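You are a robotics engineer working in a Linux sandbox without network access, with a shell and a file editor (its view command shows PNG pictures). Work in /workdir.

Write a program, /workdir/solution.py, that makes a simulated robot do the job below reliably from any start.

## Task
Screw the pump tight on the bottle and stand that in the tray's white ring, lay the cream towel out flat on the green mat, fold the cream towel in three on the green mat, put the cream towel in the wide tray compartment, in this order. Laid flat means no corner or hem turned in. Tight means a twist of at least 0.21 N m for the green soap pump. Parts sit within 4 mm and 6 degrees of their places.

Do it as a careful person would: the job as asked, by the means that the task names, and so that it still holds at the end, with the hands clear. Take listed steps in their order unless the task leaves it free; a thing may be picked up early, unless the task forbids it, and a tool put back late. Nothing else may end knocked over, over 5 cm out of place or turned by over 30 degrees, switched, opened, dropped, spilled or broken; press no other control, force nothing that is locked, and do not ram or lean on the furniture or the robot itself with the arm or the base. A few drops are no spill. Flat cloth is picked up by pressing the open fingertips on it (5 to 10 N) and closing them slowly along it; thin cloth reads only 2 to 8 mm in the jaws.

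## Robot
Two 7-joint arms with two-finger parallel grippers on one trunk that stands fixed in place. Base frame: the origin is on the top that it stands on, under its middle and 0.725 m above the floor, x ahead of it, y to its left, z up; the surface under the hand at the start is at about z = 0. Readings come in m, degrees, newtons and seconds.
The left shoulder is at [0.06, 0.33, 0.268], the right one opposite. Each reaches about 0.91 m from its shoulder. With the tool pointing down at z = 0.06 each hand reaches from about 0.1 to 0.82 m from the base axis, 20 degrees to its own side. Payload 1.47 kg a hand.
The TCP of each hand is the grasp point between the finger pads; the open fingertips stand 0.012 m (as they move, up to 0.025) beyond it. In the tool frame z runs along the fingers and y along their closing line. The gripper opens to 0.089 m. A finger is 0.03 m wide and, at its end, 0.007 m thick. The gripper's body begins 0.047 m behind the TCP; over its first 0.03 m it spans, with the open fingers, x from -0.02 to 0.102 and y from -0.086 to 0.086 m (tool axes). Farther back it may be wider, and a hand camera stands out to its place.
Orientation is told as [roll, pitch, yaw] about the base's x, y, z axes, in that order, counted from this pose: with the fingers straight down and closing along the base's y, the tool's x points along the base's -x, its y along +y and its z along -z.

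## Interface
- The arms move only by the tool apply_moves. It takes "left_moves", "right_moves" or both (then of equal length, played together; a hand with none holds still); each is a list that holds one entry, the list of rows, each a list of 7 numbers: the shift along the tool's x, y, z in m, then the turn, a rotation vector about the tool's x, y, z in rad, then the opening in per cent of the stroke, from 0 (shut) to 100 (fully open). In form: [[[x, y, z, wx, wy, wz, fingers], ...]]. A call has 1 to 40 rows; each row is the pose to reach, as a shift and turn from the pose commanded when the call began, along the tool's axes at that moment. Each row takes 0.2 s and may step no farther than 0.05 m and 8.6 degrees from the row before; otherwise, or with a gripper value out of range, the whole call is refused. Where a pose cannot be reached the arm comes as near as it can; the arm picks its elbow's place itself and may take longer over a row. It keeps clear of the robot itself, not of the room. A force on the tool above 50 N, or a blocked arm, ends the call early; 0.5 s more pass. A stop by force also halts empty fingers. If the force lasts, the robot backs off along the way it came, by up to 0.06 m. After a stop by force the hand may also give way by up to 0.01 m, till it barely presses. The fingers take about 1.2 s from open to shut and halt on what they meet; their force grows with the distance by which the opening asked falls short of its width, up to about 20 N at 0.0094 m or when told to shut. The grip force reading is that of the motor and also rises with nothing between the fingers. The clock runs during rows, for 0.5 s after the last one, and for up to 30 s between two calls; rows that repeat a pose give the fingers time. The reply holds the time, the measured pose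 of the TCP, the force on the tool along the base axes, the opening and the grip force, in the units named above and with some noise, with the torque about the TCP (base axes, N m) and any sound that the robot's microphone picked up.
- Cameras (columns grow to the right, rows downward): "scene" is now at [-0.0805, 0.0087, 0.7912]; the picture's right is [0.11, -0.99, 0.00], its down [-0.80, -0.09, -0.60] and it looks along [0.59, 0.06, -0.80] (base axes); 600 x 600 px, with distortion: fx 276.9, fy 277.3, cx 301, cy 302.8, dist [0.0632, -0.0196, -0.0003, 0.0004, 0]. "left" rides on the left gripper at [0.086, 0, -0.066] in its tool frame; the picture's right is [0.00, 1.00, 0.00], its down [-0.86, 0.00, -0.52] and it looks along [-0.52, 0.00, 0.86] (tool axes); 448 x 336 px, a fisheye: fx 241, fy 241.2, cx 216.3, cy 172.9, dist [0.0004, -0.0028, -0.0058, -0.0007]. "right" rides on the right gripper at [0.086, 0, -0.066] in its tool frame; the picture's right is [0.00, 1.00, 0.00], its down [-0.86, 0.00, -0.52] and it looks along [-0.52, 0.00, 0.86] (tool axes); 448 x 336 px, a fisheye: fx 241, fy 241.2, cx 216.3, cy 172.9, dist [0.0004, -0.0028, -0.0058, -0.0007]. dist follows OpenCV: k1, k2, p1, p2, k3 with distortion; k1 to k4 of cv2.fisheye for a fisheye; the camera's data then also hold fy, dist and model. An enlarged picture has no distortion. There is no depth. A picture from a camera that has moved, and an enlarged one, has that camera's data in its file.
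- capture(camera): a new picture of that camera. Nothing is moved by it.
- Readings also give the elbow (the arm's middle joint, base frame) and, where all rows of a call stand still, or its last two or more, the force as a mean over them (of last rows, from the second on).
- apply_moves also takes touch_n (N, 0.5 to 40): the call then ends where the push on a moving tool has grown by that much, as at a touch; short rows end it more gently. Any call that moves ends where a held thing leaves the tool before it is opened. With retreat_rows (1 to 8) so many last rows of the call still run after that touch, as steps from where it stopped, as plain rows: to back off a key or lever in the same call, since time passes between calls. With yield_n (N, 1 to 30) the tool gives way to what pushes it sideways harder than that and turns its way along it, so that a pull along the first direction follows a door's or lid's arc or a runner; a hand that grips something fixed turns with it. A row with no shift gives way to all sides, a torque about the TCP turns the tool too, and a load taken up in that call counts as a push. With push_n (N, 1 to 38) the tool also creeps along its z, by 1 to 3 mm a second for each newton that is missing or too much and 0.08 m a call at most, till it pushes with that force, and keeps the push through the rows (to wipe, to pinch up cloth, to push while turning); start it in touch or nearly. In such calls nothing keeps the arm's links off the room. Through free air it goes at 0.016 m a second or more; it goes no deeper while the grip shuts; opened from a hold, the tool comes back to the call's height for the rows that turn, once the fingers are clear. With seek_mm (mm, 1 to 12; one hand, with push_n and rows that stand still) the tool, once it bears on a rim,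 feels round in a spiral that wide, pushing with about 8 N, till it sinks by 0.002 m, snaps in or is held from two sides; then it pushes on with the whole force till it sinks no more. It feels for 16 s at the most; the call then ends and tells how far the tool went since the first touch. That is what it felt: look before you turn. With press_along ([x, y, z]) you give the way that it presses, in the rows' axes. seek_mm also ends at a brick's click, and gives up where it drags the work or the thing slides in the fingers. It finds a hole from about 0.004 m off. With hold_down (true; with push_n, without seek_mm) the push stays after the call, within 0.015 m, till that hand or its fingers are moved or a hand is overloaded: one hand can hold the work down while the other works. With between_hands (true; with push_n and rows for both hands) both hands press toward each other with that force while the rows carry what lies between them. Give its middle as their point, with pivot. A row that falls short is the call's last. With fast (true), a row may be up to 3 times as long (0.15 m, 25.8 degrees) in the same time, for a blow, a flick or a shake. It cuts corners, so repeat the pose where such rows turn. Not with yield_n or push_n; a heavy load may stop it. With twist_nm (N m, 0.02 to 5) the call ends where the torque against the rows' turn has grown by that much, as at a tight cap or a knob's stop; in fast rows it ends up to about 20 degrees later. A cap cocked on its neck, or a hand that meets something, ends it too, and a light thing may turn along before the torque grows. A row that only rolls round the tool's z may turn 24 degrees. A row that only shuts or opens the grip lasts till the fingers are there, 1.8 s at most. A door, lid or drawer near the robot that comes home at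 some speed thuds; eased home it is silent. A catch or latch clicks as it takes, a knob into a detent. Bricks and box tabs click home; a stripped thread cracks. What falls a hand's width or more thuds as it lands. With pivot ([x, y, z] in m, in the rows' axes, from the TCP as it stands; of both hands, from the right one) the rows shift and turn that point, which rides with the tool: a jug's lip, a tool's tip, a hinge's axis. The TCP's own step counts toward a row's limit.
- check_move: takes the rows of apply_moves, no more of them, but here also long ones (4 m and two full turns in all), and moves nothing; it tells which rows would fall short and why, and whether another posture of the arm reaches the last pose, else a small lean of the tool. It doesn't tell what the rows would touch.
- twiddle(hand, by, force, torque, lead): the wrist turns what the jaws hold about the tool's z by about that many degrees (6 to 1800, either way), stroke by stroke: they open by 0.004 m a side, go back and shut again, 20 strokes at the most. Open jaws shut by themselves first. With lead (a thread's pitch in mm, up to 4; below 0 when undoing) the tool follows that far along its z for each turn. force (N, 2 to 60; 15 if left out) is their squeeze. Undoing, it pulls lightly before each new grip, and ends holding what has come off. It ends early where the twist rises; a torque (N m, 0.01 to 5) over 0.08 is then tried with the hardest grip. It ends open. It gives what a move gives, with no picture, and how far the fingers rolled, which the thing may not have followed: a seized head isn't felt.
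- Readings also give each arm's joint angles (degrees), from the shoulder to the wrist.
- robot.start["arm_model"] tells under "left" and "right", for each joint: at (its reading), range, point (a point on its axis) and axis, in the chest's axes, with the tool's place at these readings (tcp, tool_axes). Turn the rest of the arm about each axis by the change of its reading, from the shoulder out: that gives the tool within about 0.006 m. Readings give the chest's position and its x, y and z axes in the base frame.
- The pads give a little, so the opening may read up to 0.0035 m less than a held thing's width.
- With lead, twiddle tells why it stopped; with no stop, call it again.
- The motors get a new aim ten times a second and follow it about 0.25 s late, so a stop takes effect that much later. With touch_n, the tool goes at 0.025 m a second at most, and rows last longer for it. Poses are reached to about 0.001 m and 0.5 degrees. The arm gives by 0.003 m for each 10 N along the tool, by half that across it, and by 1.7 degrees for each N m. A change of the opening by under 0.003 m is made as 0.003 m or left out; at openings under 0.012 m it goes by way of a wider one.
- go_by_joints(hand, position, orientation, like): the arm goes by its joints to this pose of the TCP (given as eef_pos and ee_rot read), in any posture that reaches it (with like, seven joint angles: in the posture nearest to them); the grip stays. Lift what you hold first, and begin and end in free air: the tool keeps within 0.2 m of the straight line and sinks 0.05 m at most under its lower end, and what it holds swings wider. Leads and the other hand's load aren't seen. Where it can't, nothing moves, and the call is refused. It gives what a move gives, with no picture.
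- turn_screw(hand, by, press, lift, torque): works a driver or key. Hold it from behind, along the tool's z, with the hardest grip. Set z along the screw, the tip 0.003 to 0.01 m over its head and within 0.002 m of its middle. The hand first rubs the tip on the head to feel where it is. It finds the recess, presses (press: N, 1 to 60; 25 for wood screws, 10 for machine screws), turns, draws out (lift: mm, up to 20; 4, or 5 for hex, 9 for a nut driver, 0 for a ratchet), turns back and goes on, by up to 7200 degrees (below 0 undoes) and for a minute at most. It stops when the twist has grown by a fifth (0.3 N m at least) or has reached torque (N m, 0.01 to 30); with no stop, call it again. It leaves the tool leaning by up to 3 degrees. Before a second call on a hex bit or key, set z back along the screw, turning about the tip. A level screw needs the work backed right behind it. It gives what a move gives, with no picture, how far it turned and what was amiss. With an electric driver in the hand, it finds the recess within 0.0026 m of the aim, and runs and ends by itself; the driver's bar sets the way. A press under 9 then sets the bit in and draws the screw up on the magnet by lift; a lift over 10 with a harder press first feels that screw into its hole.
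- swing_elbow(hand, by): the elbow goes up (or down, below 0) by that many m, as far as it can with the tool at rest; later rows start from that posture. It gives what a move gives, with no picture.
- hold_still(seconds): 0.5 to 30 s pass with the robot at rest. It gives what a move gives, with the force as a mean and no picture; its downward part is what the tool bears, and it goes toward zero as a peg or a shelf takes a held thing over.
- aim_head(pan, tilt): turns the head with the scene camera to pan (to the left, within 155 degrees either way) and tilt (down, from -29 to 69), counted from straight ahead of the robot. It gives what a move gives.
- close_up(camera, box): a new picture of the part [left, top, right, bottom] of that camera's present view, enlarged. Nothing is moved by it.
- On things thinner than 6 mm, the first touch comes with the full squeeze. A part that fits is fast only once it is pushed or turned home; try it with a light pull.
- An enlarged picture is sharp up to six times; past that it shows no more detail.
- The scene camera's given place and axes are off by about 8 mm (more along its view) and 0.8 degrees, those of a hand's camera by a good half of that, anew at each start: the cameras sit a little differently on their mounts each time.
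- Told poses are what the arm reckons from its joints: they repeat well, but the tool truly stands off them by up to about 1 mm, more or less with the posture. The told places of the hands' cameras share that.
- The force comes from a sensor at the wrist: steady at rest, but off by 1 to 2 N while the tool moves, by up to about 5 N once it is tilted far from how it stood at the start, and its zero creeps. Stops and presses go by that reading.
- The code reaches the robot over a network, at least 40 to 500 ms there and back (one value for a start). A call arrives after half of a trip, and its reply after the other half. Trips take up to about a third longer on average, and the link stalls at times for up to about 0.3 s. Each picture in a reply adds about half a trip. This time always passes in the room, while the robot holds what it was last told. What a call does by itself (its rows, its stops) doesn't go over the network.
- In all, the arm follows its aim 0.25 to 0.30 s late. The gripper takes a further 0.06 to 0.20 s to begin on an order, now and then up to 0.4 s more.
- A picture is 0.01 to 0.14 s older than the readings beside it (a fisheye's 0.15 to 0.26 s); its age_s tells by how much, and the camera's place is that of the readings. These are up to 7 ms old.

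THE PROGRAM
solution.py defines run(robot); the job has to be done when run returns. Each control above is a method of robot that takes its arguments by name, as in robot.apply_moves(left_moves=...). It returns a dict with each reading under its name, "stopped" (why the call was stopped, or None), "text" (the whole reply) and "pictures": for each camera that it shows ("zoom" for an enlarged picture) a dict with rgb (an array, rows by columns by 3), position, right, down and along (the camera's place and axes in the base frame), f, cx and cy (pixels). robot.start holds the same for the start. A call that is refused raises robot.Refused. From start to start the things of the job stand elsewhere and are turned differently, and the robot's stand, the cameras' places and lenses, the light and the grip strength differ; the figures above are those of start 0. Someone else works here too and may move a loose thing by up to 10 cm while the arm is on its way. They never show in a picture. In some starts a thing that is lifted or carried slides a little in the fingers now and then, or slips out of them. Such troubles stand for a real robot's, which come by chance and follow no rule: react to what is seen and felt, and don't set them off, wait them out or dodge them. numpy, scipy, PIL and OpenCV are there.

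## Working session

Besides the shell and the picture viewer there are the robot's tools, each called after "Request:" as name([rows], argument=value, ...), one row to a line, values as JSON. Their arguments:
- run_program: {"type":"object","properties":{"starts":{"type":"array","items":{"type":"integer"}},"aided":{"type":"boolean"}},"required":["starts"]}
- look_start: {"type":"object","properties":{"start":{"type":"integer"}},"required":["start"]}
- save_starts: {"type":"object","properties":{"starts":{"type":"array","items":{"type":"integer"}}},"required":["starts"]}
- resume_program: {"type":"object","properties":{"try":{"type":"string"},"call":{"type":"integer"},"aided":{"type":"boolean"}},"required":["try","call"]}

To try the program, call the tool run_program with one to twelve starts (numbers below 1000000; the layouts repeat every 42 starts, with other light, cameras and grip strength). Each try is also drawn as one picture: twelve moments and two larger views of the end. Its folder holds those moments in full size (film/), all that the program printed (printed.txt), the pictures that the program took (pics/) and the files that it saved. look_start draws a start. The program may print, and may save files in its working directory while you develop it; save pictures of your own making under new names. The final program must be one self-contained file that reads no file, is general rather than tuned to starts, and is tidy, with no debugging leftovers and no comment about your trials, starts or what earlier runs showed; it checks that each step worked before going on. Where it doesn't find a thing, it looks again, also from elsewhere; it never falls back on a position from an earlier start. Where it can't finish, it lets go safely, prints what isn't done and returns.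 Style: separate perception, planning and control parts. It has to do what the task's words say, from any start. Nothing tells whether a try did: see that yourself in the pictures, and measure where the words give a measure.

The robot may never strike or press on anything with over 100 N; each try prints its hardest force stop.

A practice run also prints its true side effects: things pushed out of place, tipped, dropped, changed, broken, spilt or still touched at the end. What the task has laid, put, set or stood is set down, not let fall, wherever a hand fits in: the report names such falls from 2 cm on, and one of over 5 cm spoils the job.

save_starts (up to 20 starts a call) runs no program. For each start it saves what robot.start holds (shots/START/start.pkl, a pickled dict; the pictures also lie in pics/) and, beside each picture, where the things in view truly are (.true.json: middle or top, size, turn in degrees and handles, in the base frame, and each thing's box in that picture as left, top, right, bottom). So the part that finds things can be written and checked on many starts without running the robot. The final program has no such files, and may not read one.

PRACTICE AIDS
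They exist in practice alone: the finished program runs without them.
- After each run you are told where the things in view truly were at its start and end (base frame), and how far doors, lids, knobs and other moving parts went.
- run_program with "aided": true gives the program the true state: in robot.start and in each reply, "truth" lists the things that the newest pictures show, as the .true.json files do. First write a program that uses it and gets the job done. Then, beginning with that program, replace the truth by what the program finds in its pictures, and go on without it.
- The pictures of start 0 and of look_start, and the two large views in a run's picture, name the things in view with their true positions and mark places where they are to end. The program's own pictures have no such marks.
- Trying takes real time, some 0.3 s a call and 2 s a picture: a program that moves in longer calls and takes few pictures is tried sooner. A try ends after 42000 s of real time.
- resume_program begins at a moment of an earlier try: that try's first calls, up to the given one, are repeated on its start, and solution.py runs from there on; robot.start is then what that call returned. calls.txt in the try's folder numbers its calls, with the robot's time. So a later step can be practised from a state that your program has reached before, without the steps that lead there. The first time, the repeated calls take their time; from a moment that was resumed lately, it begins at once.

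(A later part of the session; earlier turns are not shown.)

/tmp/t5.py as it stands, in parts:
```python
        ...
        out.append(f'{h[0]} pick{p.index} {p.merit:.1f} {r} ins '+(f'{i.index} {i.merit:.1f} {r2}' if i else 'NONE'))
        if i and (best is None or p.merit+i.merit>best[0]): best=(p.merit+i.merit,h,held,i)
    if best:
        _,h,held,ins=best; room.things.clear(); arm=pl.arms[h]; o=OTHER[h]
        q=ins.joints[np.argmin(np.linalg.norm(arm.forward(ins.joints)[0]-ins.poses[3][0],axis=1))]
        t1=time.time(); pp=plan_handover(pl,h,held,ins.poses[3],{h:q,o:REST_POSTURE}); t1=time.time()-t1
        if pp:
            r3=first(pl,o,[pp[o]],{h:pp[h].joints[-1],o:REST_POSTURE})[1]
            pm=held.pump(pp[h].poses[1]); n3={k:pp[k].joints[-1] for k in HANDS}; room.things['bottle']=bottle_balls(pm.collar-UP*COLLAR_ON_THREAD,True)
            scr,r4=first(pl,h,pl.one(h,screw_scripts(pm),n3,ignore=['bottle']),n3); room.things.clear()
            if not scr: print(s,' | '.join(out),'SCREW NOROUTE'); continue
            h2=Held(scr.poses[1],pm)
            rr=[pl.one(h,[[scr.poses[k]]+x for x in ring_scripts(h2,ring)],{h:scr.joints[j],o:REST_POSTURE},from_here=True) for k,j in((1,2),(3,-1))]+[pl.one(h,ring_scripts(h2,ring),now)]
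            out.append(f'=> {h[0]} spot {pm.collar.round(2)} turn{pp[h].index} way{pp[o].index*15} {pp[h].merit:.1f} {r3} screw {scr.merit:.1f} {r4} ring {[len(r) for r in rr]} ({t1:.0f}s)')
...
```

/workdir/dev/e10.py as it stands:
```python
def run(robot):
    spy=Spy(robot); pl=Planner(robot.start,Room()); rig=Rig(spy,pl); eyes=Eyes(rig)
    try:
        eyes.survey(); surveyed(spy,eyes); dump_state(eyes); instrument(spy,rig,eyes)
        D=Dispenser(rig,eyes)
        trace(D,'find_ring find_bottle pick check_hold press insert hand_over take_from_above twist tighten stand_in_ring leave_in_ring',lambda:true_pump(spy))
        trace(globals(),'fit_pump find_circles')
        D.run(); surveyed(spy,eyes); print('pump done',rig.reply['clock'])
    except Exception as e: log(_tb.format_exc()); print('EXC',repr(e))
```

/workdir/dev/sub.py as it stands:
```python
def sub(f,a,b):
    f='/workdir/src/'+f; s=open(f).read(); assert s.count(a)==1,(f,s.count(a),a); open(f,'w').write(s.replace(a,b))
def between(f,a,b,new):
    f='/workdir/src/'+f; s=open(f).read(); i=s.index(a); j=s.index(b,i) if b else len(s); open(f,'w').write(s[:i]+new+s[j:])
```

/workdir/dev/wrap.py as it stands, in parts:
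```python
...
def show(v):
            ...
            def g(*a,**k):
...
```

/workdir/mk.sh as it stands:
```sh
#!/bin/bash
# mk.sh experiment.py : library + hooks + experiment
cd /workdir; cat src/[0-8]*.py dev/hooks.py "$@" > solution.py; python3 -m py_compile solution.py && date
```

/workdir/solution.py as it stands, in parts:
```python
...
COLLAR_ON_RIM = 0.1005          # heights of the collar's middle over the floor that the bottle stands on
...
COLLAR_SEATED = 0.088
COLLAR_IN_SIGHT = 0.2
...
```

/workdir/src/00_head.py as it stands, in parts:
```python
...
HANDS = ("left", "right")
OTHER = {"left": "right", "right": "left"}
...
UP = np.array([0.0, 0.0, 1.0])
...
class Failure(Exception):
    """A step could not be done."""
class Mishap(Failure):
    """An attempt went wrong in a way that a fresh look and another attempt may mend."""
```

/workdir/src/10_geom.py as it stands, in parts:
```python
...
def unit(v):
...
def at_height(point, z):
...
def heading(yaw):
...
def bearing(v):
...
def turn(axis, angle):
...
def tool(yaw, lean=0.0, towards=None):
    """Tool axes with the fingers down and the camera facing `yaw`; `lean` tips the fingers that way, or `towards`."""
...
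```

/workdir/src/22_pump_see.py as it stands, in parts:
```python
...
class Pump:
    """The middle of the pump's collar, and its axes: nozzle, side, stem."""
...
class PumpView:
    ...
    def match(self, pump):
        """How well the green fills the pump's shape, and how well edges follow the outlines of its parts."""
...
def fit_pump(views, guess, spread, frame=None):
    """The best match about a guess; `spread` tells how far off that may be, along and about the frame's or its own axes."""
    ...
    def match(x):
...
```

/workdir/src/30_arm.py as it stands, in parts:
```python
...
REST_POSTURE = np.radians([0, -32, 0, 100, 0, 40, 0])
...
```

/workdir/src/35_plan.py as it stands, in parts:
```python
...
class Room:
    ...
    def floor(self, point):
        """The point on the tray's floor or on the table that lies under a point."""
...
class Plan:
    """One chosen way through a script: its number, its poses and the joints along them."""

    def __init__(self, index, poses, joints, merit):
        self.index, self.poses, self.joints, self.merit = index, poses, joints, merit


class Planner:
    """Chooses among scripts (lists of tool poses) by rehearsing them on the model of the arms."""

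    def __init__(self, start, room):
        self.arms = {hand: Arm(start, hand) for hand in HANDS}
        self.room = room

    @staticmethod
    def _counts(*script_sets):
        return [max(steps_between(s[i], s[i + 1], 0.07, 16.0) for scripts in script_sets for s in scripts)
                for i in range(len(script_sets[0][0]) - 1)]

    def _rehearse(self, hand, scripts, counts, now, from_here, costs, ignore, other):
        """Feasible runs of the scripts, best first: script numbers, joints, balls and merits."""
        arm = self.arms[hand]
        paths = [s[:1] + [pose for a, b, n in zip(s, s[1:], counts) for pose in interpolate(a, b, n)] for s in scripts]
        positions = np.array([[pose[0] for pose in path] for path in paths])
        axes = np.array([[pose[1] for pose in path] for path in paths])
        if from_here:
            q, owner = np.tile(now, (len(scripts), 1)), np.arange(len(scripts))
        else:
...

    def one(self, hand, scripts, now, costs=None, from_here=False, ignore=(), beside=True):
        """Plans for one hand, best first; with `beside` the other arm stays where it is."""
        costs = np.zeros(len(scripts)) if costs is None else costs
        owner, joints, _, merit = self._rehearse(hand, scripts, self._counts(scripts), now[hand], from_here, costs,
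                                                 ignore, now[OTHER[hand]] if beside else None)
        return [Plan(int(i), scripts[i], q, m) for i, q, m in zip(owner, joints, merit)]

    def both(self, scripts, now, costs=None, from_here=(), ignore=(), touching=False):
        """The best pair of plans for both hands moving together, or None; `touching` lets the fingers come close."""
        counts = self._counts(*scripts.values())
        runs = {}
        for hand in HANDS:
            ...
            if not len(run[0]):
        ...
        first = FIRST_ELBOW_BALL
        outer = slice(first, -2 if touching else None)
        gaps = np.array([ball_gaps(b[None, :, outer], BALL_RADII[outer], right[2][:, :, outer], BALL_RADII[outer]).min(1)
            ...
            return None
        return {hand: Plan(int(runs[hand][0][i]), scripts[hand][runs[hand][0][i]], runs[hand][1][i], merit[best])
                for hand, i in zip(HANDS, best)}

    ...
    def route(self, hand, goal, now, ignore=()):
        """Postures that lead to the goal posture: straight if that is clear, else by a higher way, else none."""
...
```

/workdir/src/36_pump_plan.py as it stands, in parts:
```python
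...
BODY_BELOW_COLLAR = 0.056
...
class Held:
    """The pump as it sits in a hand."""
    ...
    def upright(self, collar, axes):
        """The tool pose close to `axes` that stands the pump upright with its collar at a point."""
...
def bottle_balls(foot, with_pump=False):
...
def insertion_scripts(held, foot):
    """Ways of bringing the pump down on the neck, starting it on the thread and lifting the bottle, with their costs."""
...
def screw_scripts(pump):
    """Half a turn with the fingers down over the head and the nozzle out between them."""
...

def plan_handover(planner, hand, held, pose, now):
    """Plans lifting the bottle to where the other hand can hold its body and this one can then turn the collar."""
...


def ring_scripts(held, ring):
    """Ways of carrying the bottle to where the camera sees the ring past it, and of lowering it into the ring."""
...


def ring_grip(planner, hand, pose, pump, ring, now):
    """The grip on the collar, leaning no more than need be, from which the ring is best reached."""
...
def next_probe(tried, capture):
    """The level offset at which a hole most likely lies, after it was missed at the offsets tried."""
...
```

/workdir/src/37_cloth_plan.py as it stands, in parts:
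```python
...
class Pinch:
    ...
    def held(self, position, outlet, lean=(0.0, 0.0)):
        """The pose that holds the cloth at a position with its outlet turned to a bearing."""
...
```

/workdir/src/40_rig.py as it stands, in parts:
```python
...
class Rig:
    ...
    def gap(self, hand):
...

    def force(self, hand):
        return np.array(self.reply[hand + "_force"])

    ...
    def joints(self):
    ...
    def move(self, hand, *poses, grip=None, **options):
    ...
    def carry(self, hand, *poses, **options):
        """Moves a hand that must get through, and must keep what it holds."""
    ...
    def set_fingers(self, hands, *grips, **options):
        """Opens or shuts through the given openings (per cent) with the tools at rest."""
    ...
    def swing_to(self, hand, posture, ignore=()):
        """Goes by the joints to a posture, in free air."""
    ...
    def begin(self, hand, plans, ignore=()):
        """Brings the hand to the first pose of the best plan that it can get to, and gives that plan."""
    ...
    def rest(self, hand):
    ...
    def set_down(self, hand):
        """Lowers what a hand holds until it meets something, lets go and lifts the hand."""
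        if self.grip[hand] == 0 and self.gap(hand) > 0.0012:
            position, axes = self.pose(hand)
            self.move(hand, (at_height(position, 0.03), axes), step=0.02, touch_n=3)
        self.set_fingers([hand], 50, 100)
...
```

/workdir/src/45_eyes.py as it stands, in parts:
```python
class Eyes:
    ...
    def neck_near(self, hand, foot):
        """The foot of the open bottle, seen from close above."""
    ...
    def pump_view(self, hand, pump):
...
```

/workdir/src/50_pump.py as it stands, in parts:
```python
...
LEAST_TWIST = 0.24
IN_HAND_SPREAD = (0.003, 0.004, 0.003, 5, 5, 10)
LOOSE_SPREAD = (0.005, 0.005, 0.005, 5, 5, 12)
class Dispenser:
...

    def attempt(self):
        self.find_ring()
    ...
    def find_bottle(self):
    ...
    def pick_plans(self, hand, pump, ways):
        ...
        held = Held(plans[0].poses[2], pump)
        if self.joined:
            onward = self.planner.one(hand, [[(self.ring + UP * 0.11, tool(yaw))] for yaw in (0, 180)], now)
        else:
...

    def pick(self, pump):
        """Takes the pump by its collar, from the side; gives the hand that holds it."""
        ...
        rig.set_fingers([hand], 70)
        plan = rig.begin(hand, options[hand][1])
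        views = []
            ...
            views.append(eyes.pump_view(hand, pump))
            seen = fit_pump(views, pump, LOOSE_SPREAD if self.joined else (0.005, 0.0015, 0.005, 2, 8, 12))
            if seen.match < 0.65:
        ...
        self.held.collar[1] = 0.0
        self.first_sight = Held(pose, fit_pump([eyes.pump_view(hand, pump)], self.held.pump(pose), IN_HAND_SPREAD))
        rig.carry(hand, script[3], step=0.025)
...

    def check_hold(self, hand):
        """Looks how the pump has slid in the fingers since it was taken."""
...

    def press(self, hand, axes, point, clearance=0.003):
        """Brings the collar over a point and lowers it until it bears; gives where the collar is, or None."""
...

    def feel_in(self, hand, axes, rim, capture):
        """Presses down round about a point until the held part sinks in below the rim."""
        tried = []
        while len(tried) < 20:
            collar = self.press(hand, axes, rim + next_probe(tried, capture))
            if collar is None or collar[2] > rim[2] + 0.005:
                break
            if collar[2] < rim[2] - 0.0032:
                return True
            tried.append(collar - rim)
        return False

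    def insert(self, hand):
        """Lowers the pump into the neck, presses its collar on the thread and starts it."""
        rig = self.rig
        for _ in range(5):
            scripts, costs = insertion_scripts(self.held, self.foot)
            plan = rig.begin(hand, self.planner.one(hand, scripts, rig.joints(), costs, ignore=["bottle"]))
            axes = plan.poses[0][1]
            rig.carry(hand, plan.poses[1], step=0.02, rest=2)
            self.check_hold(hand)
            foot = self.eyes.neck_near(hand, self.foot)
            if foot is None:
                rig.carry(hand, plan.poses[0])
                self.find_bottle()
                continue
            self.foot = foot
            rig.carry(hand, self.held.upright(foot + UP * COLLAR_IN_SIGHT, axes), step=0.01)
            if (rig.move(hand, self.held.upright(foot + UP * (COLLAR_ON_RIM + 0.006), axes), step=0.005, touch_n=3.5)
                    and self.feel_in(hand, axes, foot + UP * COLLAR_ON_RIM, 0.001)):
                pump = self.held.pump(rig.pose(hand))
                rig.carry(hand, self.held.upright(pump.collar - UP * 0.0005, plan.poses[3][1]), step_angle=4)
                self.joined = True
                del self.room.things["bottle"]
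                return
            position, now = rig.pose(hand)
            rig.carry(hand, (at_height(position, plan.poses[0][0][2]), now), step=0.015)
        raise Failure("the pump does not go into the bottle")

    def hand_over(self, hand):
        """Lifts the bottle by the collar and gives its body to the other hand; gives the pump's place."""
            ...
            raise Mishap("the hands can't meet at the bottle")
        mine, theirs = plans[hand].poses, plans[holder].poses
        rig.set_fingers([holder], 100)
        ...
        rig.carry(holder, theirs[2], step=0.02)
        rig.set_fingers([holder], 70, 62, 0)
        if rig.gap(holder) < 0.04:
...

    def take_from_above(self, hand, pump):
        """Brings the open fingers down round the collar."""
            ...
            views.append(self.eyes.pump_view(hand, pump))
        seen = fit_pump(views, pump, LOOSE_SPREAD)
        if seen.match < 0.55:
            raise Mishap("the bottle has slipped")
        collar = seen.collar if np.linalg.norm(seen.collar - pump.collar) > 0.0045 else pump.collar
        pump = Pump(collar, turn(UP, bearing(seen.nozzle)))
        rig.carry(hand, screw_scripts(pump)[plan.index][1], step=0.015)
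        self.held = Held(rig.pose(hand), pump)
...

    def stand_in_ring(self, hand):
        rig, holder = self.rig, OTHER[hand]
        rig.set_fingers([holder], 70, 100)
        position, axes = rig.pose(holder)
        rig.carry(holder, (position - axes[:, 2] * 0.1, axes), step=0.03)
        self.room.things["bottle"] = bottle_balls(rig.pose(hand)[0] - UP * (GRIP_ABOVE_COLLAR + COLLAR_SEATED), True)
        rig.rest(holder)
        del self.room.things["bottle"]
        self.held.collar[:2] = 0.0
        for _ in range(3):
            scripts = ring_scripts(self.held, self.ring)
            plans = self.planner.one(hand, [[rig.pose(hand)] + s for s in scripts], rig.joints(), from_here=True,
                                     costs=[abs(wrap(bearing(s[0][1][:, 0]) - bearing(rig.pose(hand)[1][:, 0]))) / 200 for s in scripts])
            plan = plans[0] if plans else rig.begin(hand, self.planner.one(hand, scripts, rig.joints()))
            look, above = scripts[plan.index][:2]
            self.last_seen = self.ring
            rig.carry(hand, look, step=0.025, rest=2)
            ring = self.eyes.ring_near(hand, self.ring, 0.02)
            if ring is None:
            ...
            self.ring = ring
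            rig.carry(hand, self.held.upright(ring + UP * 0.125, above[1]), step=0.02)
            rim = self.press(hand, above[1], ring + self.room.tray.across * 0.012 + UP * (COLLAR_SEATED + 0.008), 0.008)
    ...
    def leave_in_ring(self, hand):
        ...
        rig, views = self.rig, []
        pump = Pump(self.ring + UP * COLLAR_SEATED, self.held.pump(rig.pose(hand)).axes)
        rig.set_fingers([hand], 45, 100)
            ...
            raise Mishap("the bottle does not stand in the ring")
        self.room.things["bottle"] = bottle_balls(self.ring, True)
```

```bash
cd /workdir; python3 - <<'EOF'
exec(open('/workdir/dev/sub.py').read())
F='50_pump.py'
between(F,'IN_HAND_SPREAD =','    def attempt','''# How far the pump may be off a guess: in the fingers, lying on a floor and standing upright.
IN_HAND_SPREAD = (0.0006, 0.004, 0.004, 5, 0.5, 8)
LYING_SPREAD = (0.005, 0.0005, 0.005, 1, 8, 12)
UPRIGHT_SPREAD = (0.005, 0.005, 0.005, 1, 1, 20)


class Dispenser:
    """Puts the pump into the bottle, screws it tight and stands the bottle in the ring."""

    def __init__(self, rig, eyes):
        self.rig, self.eyes, self.planner, self.room = rig, eyes, rig.planner, rig.planner.room
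        self.joined = False
        self.foot = self.ring = None
        self.last_seen = self.room.tray.centre
        self.held = self.first_sight = self.pick_plan = None

    def run(self):
        for _ in range(8):
            try:
                return self.attempt()
            except Mishap as mishap:
                print("trying the pump again:", mishap)
                self.put_back()
        raise Failure("the pump could not be screwed on and stood in the ring")

    def put_back(self):
        """Frees the hands: the pump alone is laid down where it lay, the bottle is stood where it stood."""
        rig = self.rig
        for hand in sorted(HANDS, key=rig.gap, reverse=True):
            if rig.holds(hand) and rig.holds(OTHER[hand]):
                self.withdraw(hand)
            elif rig.holds(hand) and rig.gap(hand) < 0.04:
                self.room.things.pop("bottle" if self.joined else "", None)
                if self.joined:
                    rig.move(hand, self.held.upright(self.foot + UP * 0.15, rig.pose(hand)[1]), step=0.02)
                elif rig.swing_to(hand, self.pick_plan.joints[-1]):
                    rig.move(hand, self.pick_plan.poses[1], step=0.025)
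        for hand in HANDS:
            rig.set_down(hand)
        self.room.things.clear()

    def withdraw(self, hand):
        """Opens the fingers and draws them back from the bottle."""
        self.rig.set_fingers([hand], 70, 100)
        position, axes = self.rig.pose(hand)
        self.rig.move(hand, (position - axes[:, 2] * 0.1, axes), step=0.03)

''')
sub(F,'''            elif rig.holds(hand) and rig.gap(hand) < 0.04:
                self.room.things.pop("bottle" if self.joined else "", None)
''','''            elif rig.holds(hand) and rig.gap(hand) < 0.04:
''')
between(F,'        if self.joined:\n            onward','    def pick(self','''        scripts = insertion_scripts(held, self.room.floor(pump.collar) if self.joined else self.foot)[0]
        onward = [self.planner.one(hand, scripts[::2], now, ignore=["bottle"]),
                  self.planner.one(hand, [[(self.ring + UP * 0.15, tool(yaw, lean))] for yaw in range(0, 360, 60)
                                          for lean in (0, 22)], now, ignore=["bottle"])]
        return plans[0].merit + sum(found[0].merit if found else -10 for found in onward), plans

''')
sub(F,"plan = rig.begin(hand, options[hand][1])","plan = self.pick_plan = rig.begin(hand, options[hand][1])")
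sub(F,"LOOSE_SPREAD if self.joined else (0.005, 0.0015, 0.005, 2, 8, 12))","UPRIGHT_SPREAD if pump.upright else LYING_SPREAD)")
sub(F,"self.first_sight = Held(pose, fit_pump([eyes.pump_view(hand, pump)], self.held.pump(pose), IN_HAND_SPREAD))","self.first_sight = Held(pose, self.seen_in_hand(hand, self.held))")
between(F,'    def check_hold','    def press(','''    def seen_in_hand(self, hand, held):
        pose = self.rig.pose(hand)
        guess, closing = held.pump(pose), pose[1][:, 1]
        frame = np.column_stack([closing, np.cross(guess.stem, closing), guess.stem])
        return fit_pump([self.eyes.pump_view(hand, guess)], guess, IN_HAND_SPREAD, frame)

    def check_hold(self, hand):
        """Looks how the pump has slid in the fingers since it was taken."""
        pose = self.rig.pose(hand)
        before, known, seen = self.first_sight.pump(pose), self.held.pump(pose), self.seen_in_hand(hand, self.first_sight)
        if seen.match < 0.5 or not 0.024 < self.rig.gap(hand) < 0.034:
            raise Mishap("the pump has slipped")
        slide, tilt = seen.collar - before.collar, np.degrees(np.arccos(min(seen.stem @ before.stem, 1.0)))
        if abs(slide @ seen.stem) > 0.003 or np.linalg.norm(np.cross(slide, seen.stem)) > 0.0017 or tilt > 3:
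            slid = Pump(known.collar + slide, seen.axes @ before.axes.T @ known.axes)
            self.held, self.first_sight = Held(pose, slid), Held(pose, seen)

''')
between(F,'    def feel_in','    def hand_over','''    def feel_in(self, hand, axes, rim, capture):
        """Presses down round about a point until the held part sinks in below the rim."""
        tried = []
        while len(tried) < 24:
            collar = self.press(hand, axes, rim + next_probe(tried, capture))
            if collar is None or collar[2] > rim[2] + 0.005:
                break
            if collar[2] < rim[2] - 0.0033:
                return True
            rim = at_height(rim, collar[2]) if not tried else rim
            tried.append(collar - rim)
        return False

    def aim_at_neck(self, hand):
        """Holds the pump over the neck, and makes sure that both are as they were seen; gives the plan."""
        rig = self.rig
        for _ in range(4):
            scripts, costs = insertion_scripts(self.held, self.foot)
            plan = rig.begin(hand, self.planner.one(hand, scripts, rig.joints(), costs, ignore=["bottle"]))
            rig.carry(hand, plan.poses[1], step=0.02, rest=2)
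            self.check_hold(hand)
            foot, before = self.eyes.neck_near(hand, self.foot), self.foot
            if foot is not None and np.linalg.norm(foot - before) < 0.005:
                return plan
            rig.carry(hand, plan.poses[0])
            self.find_bottle()
        raise Mishap("the bottle's neck is not to be seen under the pump")

    def insert(self, hand):
        """Lowers the pump into the neck, presses its collar on the thread and starts it."""
        rig = self.rig
        for again in (True, False):
            plan = self.aim_at_neck(hand)
            axes, rim = plan.poses[2][1], self.foot + UP * COLLAR_ON_RIM
            rig.carry(hand, self.held.upright(self.foot + UP * COLLAR_IN_SIGHT, axes), step=0.01)
            if (rig.move(hand, self.held.upright(rim + UP * 0.007, axes), step=0.005, touch_n=3.5)
                    and self.feel_in(hand, axes, rim, 0.001)):
                self.joined = True
                del self.room.things["bottle"]
                pump = self.held.pump(rig.pose(hand))
                rig.carry(hand, self.held.upright(pump.collar - UP * 0.0005, plan.poses[4][1]), step_angle=4)
                return
            position, now = rig.pose(hand)
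            rig.carry(hand, (at_height(position, plan.poses[0][0][2]), now), step=0.015)
            if again:
                self.find_bottle()
        raise Mishap("the pump does not go into the bottle")

''')
sub(F,'''        seen = fit_pump(views, pump, LOOSE_SPREAD)
        if seen.match < 0.55:
            raise Mishap("the bottle has slipped")
        collar = seen.collar if np.linalg.norm(seen.collar - pump.collar) > 0.0045 else pump.collar
        pump = Pump(collar, turn(UP, bearing(seen.nozzle)))
''','''        seen = self.upright_pump(views, pump.collar)
        if seen.match < 0.55:
            raise Mishap("the bottle has slipped")
        pump = Pump(seen.collar, turn(UP, bearing(seen.nozzle)))
''')
sub(F,'''    def take_from_above(self''','''    @staticmethod
    def upright_pump(views, collar):
        guesses = [Pump(collar, turn(UP, yaw)) for yaw in range(0, 360, 15)]
        return fit_pump(views, max(guesses, key=lambda pump: sum(view.match(pump)[0] for view in views)), UPRIGHT_SPREAD)

    def take_from_above(self''')
between(F,'    def stand_in_ring','        for _ in range(3):\n            scripts = ring_scripts','''    def stand_in_ring(self, hand):
        """Takes the bottle from the holding hand and lowers it into the ring."""
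        rig, holder = self.rig, OTHER[hand]
        self.held.collar[:2] = 0.0
        pose = rig.pose(hand)
        pump = self.held.pump(pose)
        grip = ring_grip(self.planner, hand, pose, pump, self.ring, rig.joints())
        if not np.allclose(grip[1], pose[1]):
            rig.set_fingers([hand], 55)
            rig.carry(hand, grip, step_angle=5)
            rig.set_fingers([hand], 0)
            self.held = Held(rig.pose(hand), pump)
            self.held.collar[1] = 0.0
        self.withdraw(holder)
        self.room.things["bottle"] = bottle_balls(pump.collar - UP * COLLAR_SEATED, True)
        rig.rest(holder)
        del self.room.things["bottle"]
''')
sub(F,"self.held.upright(ring + UP * 0.125, above[1])","self.held.upright(ring + UP * 0.12, above[1])")
between(F,'        pump = Pump(self.ring + UP * COLLAR_SEATED, self','        self.room.things["bottle"] = bottle_balls(self.ring, True)','''        pump = Pump(self.ring + UP * COLLAR_SEATED, np.eye(3))
        rig.set_fingers([hand], 45, 100)
        for rise in (0.035, 0.04):
            rig.carry(hand, (rig.pose(hand)[0] + UP * rise, rig.pose(hand)[1]), step=0.025, rest=1)
            views.append(self.eyes.pump_view(hand, pump))
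        seen = self.upright_pump(views, pump.collar)
        if seen.match < 0.6 or np.linalg.norm((seen.collar - pump.collar)[:2]) > 0.007:
            raise Mishap("the bottle does not stand in the ring")
''')
sub('40_rig.py','''    def force(self, hand):''','''    def holds(self, hand):
        return self.grip[hand] == 0 and self.gap(hand) > 0.0015

    def force(self, hand):''')
sub('40_rig.py',"        if self.grip[hand] == 0 and self.gap(hand) > 0.0012:","        if self.holds(hand):")
sub('40_rig.py',"self.move(hand, (at_height(position, 0.03), axes), step=0.02, touch_n=3)","self.move(hand, (at_height(position, 0.02), axes), step=0.02, touch_n=3)")
s=open('/tmp/t5.py').read()
s=s.replace("ins.poses[3]","ins.poses[4]")
s=s.replace("            h2=Held(scr.poses[1],pm)\n","            n4={**n3,h:scr.joints[2]}; g=ring_grip(pl,h,scr.poses[1],pm,ring,n4); h2=Held(g,pm); out.append('lean %.0f'%np.degrees(np.arccos(-g[1][2,2].clip(-1,1))))\n")
s=s.replace("best[0]): best=(p.merit+i.merit,","best[0]): best=(p.merit+i.merit,")
open('/tmp/t5.py','w').write(s)
EOF
OMP_NUM_THREADS=1 timeout 560 python3 /tmp/t5.py 2 6 12 16 20 21 29 30 33 35 37 38 39
```

```text
2 l nopick | r pick0 4.4 r0/1 ins 40 4.0 r0/1 | lean 22 | => r spot [ 0.38 -0.26  0.24] turn0 way270 11.0 r0/1 screw 4.2 r0/2 ring [3, 10, 69] (1s)
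6 l pick0 3.7 r0/1 ins 16 3.7 r0/1 | r pick0 4.3 r0/1 ins 44 4.1 r0/1 | lean 0 | => r spot [ 0.34 -0.2   0.24] turn0 way270 11.1 r0/1 screw 4.0 r0/2 ring [15, 11, 132] (1s)
12 l pick9 1.4 r0/1 ins 12 3.3 r0/2 | r nopick | lean 0 | => l spot [ 0.38 -0.12  0.3 ] turn2 way135 9.9 r0/1 screw 4.0 r0/2 ring [11, 9, 88] (1s)
16 l pick0 3.7 r0/1 ins 14 3.7 r0/1 | r pick0 4.3 r0/1 ins 40 4.2 r0/1 | lean 0 | => r spot [ 0.31 -0.2   0.24] turn0 way270 10.9 r0/1 screw 4.3 r0/2 ring [9, 17, 135] (1s)
20 l nopick | r pick0 4.4 r0/1 ins 38 4.1 r0/1 | lean 22 | => r spot [ 0.44 -0.3   0.24] turn0 way270 10.9 r0/1 screw 4.3 r0/2 ring [4, 7, 67] (1s)
21 l pick11 0.8 r0/1 ins 19 2.5 r0/1 | r pick0 3.4 r0/1 ins 12 4.0 r0/1 | lean 0 | => r spot [ 0.41 -0.12  0.24] turn6 way270 10.8 r0/1 screw 4.1 r0/1 ring [17, 11, 127] (1s)
29 l nopick | r pick3 2.9 r0/1 ins 8 3.9 r0/1 | lean 0 | => r spot [ 0.38 -0.37  0.24] turn0 way270 9.8 r0/1 screw 3.9 r0/1 ring [10, 15, 126] (1s)
30 l pick0 3.3 r0/1 ins 12 3.4 r0/1 | r pick9 1.6 r0/1 ins 8 3.7 r0/1 | NO HANDOVER
33 l pick3 3.0 r0/1 ins 24 3.4 r0/1 | r pick0 4.2 r0/1 ins 20 4.1 r0/1 | lean 0 | => r spot [ 0.48 -0.08  0.24] turn2 way270 11.0 r0/1 screw 4.1 r0/2 ring [16, 11, 138] (1s)
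35 l pick0 3.9 r0/1 ins 28 4.2 r0/1 | r pick3 3.1 r0/1 ins 40 3.9 r0/1 | lean 22 | => l spot [0.49 0.01 0.24] turn0 way75 11.1 r0/1 screw 4.3 r0/2 ring [4, 7, 68] (1s)
37 l nopick | r pick0 4.4 r0/1 ins 40 4.1 r0/1 | lean 0 | => r spot [ 0.38 -0.25  0.24] turn0 way270 11.0 r0/1 screw 4.2 r0/2 ring [8, 14, 108] (1s)
38 l pick0 4.3 r0/1 ins 38 3.9 r0/1 | r pick0 4.0 r0/1 ins 44 4.1 r0/1 | lean 0 | => l spot [0.28 0.09 0.24] turn1 way105 10.8 r0/1 screw 4.1 r0/2 ring [7, 17, 128] (1s)
39 l pick0 3.9 r0/1 ins 12 3.6 r0/1 | r pick9 2.1 r0/1 ins 42 3.6 r0/1 | NO HANDOVER
```

```bash
cd /workdir; python3 - <<'EOF'
exec(open('/workdir/dev/sub.py').read())
between('36_pump_plan.py','def plan_handover','def ring_scripts','''def holder_scripts(collar):
    """Ways of closing in on the bottle's body with the fingers level."""
    body = collar - UP * BODY_BELOW_COLLAR
    return [[(body - heading(way) * back, tool(way, 90)) for back in (0.1, 0.004)] for way in range(0, 360, 15)]


def plan_handover(planner, hand, held, pose, now):
    """Plans lifting the bottle to where the other hand can hold its body and this one can then turn the collar."""
    holder, collar = OTHER[hand], held.pump(pose).collar
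    lifted, options = held.upright(at_height(collar, max(0.17, collar[2])), pose[1]), []
    angles = np.array([0, -35, 35, -70, 70, -110, 110])
    for share, height in itertools.product((0.0, 0.35, 0.7, 1.0), (0.24, 0.3)):
        spot = at_height(collar + (np.array([0.42, 0.0, 0.0]) - collar) * share, height)
        shows = [held.upright(spot, turn(UP, angle) @ pose[1]) for angle in angles]
        scripts = [[pose, lifted, show, (show[0] - unit(show[1][:, 2] * [1, 1, 0]) * 0.07, show[1])] for show in shows]
        for mine in planner.one(hand, scripts, now, np.abs(angles) / 350, from_here=True)[:3]:
            showing = {**now, hand: mine.joints[mine.stops[2]]}
            theirs = planner.reachable(holder, planner.one(holder, holder_scripts(spot), showing), showing)
            if theirs:
                after = {hand: mine.joints[-1], holder: theirs.joints[-1]}
                screw = planner.reachable(hand, planner.one(hand, screw_scripts(held.pump(mine.poses[2])), after), after)
                if screw:
                    options.append((mine.merit + theirs.merit + screw.merit - 1.2 * share - 12 * height, mine, theirs))
    return max(options, key=lambda option: option[0])[1:] if options else None


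''')
sub('35_plan.py','''    """One chosen way through a script: its number, its poses and the joints along them."""

    def __init__(self, index, poses, joints, merit):
        self.index, self.poses, self.joints, self.merit = index, poses, joints, merit
''','''    """One chosen way through a script: its number, its poses and the joints along them; `stops` ties these together."""

    def __init__(self, index, poses, joints, merit, counts):
        self.index, self.poses, self.joints, self.merit = index, poses, joints, merit
        self.stops = np.cumsum([0] + counts)
''')
sub('35_plan.py','''        owner, joints, _, merit = self._rehearse(hand, scripts, self._counts(scripts), now[hand], from_here, costs,
                                                 ignore, now[OTHER[hand]] if beside else None)
        return [Plan(int(i), scripts[i], q, m) for i, q, m in zip(owner, joints, merit)]
''','''        counts = self._counts(scripts)
        owner, joints, _, merit = self._rehearse(hand, scripts, counts, now[hand], from_here, costs, ignore, now[OTHER[hand]])
        return [Plan(int(i), scripts[i], q, m, counts) for i, q, m in zip(owner, joints, merit)]
''')
sub('35_plan.py','''from_here=False, ignore=(), beside=True):
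        """Plans for one hand, best first; with `beside` the other arm stays where it is."""''','''from_here=False, ignore=()):
        """Plans for one hand, best first, while the other arm stays where it is."""''')
sub('35_plan.py',"runs[hand][1][i], merit[best])","runs[hand][1][i], merit[best], counts)")
sub('35_plan.py',''', from_here=(), ignore=(), touching=False):
        """The best pair of plans for both hands moving together, or None; `touching` lets the fingers come close."""''',''', from_here=(), ignore=()):
        """The best pair of plans for both hands moving together, or None."""''')
sub('35_plan.py',"outer = slice(first, -2 if touching else None)","outer = slice(first, None)")
s=open('/workdir/src/35_plan.py').read().rstrip('\n')+'''

    def reachable(self, hand, plans, now):
        """The best of the plans to whose beginning there is a route, or None."""
        return next((plan for plan in plans[:1] + plans[1:24:4] if self.route(hand, plan.joints[0], now)), None)


'''
open('/workdir/src/35_plan.py','w').write(s)
between('50_pump.py','        mine, theirs = plans[hand].poses','        rig.set_fingers([holder], 70, 62, 0)','''        mine, theirs = plans[0].poses, plans[1].poses
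        self.last_seen = mine[2][0]
        rig.carry(hand, *mine[1:3], step=0.02, step_angle=6)
        rig.set_fingers([holder], 100)
        rig.begin(holder, [plans[1]])
        self.check_hold(hand)
        rig.carry(hand, self.held.upright(theirs[1][0] + theirs[1][1][:, 2] * 0.004 + UP * BODY_BELOW_COLLAR, mine[2][1]))
        rig.carry(holder, theirs[1], step=0.02)
''')
s=open('/tmp/t5.py').read()
s=s.replace("        if pp:\n","        if pp:\n            pp={h:pp[0],o:pp[1]}\n").replace("{h:pp[h].joints[-1],o:REST_POSTURE}","{h:pp[h].joints[pp[h].stops[2]],o:REST_POSTURE}").replace("pm=held.pump(pp[h].poses[1])","pm=held.pump(pp[h].poses[2])")
open('/tmp/t5.py','w').write(s)
EOF
(OMP_NUM_THREADS=1 python3 /tmp/t5.py $(seq 0 2 41) > v/t5a.txt 2>&1 &); OMP_NUM_THREADS=1 timeout 560 python3 /tmp/t5.py $(seq 1 2 41) > v/t5b.txt 2>&1; sleep 15; cat v/t5a.txt v/t5b.txt | sort -n | sed 's/ .*| lean/ lean/'
```

```text
0 lean 0 | => r spot [ 0.5  -0.16  0.24] turn0 way285 4.5 r0/1 screw 4.3 r0/2 ring [9, 17, 137] (2s)
1 lean 0 | => r spot [ 0.61 -0.15  0.24] turn2 way285 4.3 r0/1 screw 4.0 r0/2 ring [16, 11, 138] (4s)
2 lean 22 | => r spot [ 0.38 -0.26  0.24] turn0 way270 4.5 r0/1 screw 4.2 r0/2 ring [3, 10, 69] (2s)
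3 lean 0 | => r spot [ 0.48 -0.17  0.24] turn0 way285 4.5 r0/1 screw 4.3 r0/2 ring [11, 15, 138] (2s)
4 lean 0 | => r spot [ 0.53 -0.25  0.24] turn2 way270 4.3 r0/1 screw 4.1 r0/2 ring [15, 11, 127] (4s)
5 lean 0 | => r spot [ 0.55 -0.21  0.24] turn2 way285 4.3 r0/1 screw 4.1 r0/2 ring [16, 10, 137] (4s)
6 lean 0 | => r spot [ 0.34 -0.2   0.24] turn1 way270 4.4 r0/1 screw 4.2 r0/2 ring [8, 17, 132] (2s)
7 lean 0 | => r spot [ 0.47 -0.14  0.24] turn0 way285 4.5 r0/2 screw 4.3 r0/2 ring [10, 17, 137] (3s)
8 lean 0 | => r spot [ 0.38 -0.28  0.24] turn0 way270 4.5 r0/1 screw 4.1 r0/2 ring [7, 16, 136] (2s)
9 lean 0 | => r spot [ 0.39 -0.29  0.24] turn0 way270 4.5 r0/1 screw 4.2 r0/2 ring [6, 16, 136] (2s)
10 lean 0 | => r spot [0.53 0.02 0.24] turn0 way285 4.3 r0/1 screw 4.1 r0/2 ring [14, 8, 112] (2s)
11 lean 0 | => r spot [ 0.19 -0.06  0.24] turn0 way225 4.5 r0/1 screw 4.1 r0/2 ring [7, 17, 133] (2s)
12 lean 0 | => l spot [ 0.38 -0.12  0.24] turn0 way90 3.8 r0/1 screw 4.1 r0/2 ring [11, 7, 88] (1s)
13 lean 0 | => r spot [0.23 0.13 0.24] turn0 way240 4.5 r0/1 screw 4.3 r0/2 ring [11, 15, 135] (2s)
14 lean 0 | => r spot [ 0.4  -0.35  0.24] turn0 way270 4.5 r0/1 screw 4.2 r0/2 ring [8, 17, 136] (2s)
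15 lean 0 | => r spot [ 0.47 -0.15  0.24] turn0 way285 4.5 r0/1 screw 4.3 r0/2 ring [10, 16, 137] (3s)
16 lean 0 | => r spot [ 0.31 -0.2   0.24] turn0 way270 4.5 r0/1 screw 4.3 r0/2 ring [8, 16, 135] (2s)
17 lean 0 | => r spot [ 0.5  -0.22  0.24] turn2 way270 4.4 r0/1 screw 4.1 r0/2 ring [16, 10, 133] (5s)
18 lean 0 | => r spot [ 0.45 -0.27  0.24] turn0 way270 4.5 r0/1 screw 4.3 r0/2 ring [8, 17, 136] (2s)
19 lean 0 | => r spot [ 0.52 -0.12  0.24] turn2 way285 4.3 r0/1 screw 4.1 r0/2 ring [14, 11, 132] (3s)
20 lean 22 | => r spot [ 0.44 -0.3   0.24] turn0 way270 4.5 r0/1 screw 4.3 r0/2 ring [4, 7, 67] (2s)
21 lean 0 | => r spot [ 0.41 -0.25  0.24] turn4 way255 4.2 r0/1 screw 4.2 r0/1 ring [18, 9, 127] (3s)
22 lean 0 | => r spot [ 0.44 -0.34  0.24] turn0 way270 4.5 r0/1 screw 4.3 r0/2 ring [9, 17, 138] (2s)
23 lean 0 | => r spot [ 0.5  -0.19  0.24] turn0 way285 4.5 r0/1 screw 4.3 r0/2 ring [11, 15, 128] (2s)
24 lean 0 | => r spot [ 0.49 -0.16  0.24] turn0 way285 4.5 r0/2 screw 4.3 r0/2 ring [9, 17, 128] (2s)
25 lean 0 | => r spot [ 0.38 -0.31  0.24] turn1 way270 4.3 r0/1 screw 4.3 r0/2 ring [10, 15, 135] (2s)
26 lean 0 | => r spot [ 0.45 -0.26  0.24] turn4 way270 4.2 r0/1 screw 4.1 r0/1 ring [15, 11, 136] (4s)
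27 lean 0 | => r spot [ 0.54 -0.09  0.24] turn2 way285 4.3 r0/1 screw 4.1 r0/2 ring [14, 12, 135] (3s)
28 lean 0 | => r spot [ 0.38 -0.24  0.24] turn0 way270 4.5 r0/1 screw 4.2 r0/2 ring [9, 15, 123] (2s)
29 lean 0 | => r spot [ 0.38 -0.37  0.24] turn0 way270 4.2 r0/1 screw 3.9 r0/1 ring [10, 15, 126] (2s)
30 lean 0 | => l spot [ 0.4  -0.12  0.24] turn0 way90 3.8 r0/1 screw 4.2 r0/2 ring [11, 7, 88] (1s)
31 lean 0 | => r spot [ 0.57 -0.28  0.24] turn2 way285 4.3 r0/1 screw 4.1 r0/2 ring [17, 10, 138] (4s)
32 lean 0 | => r spot [ 0.5  -0.25  0.24] turn0 way285 4.5 r0/1 screw 4.3 r0/2 ring [10, 17, 135] (2s)
33 lean 0 | => r spot [ 0.6  -0.26  0.24] turn2 way285 4.3 r0/1 screw 4.1 r0/2 ring [17, 10, 138] (4s)
34 lean 0 | => r spot [ 0.53 -0.25  0.24] turn0 way285 4.5 r0/1 screw 4.3 r0/2 ring [10, 17, 135] (2s)
35 lean 22 | => l spot [0.49 0.01 0.24] turn0 way75 4.5 r0/1 screw 4.3 r0/2 ring [4, 7, 68] (2s)
36 lean 0 | => r spot [ 0.46 -0.03  0.24] turn0 way285 4.5 r0/1 screw 4.3 r0/1 ring [10, 16, 135] (2s)
37 lean 0 | => r spot [ 0.38 -0.25  0.24] turn0 way270 4.5 r0/1 screw 4.2 r0/2 ring [8, 14, 108] (2s)
38 lean 0 | => l spot [0.28 0.09 0.24] turn1 way105 4.1 r0/1 screw 4.1 r0/2 ring [7, 17, 128] (4s)
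39 lean 0 | => l spot [ 0.4  -0.12  0.24] turn0 way90 3.9 r0/1 screw 4.2 r0/2 ring [9, 6, 72] (2s)
40 lean 0 | => r spot [ 0.62 -0.18  0.24] turn0 way270 4.4 r0/1 screw 4.1 r0/2 ring [18, 9, 137] (3s)
41 lean 0 | => r spot [0.5  0.07 0.24] turn2 way285 4.3 r0/1 screw 4.2 r0/2 ring [10, 17, 134] (2s)
```

```bash
cd /workdir; sed -i "s/'find_ring find_bottle pick check_hold press insert/'put_back find_ring find_bottle pick check_hold feel_in insert/" dev/e10.py; ./mk.sh dev/wrap.py dev/e10.py; python3 -m pyflakes solution.py 2>/dev/null | head
```

```text
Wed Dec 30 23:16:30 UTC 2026
```

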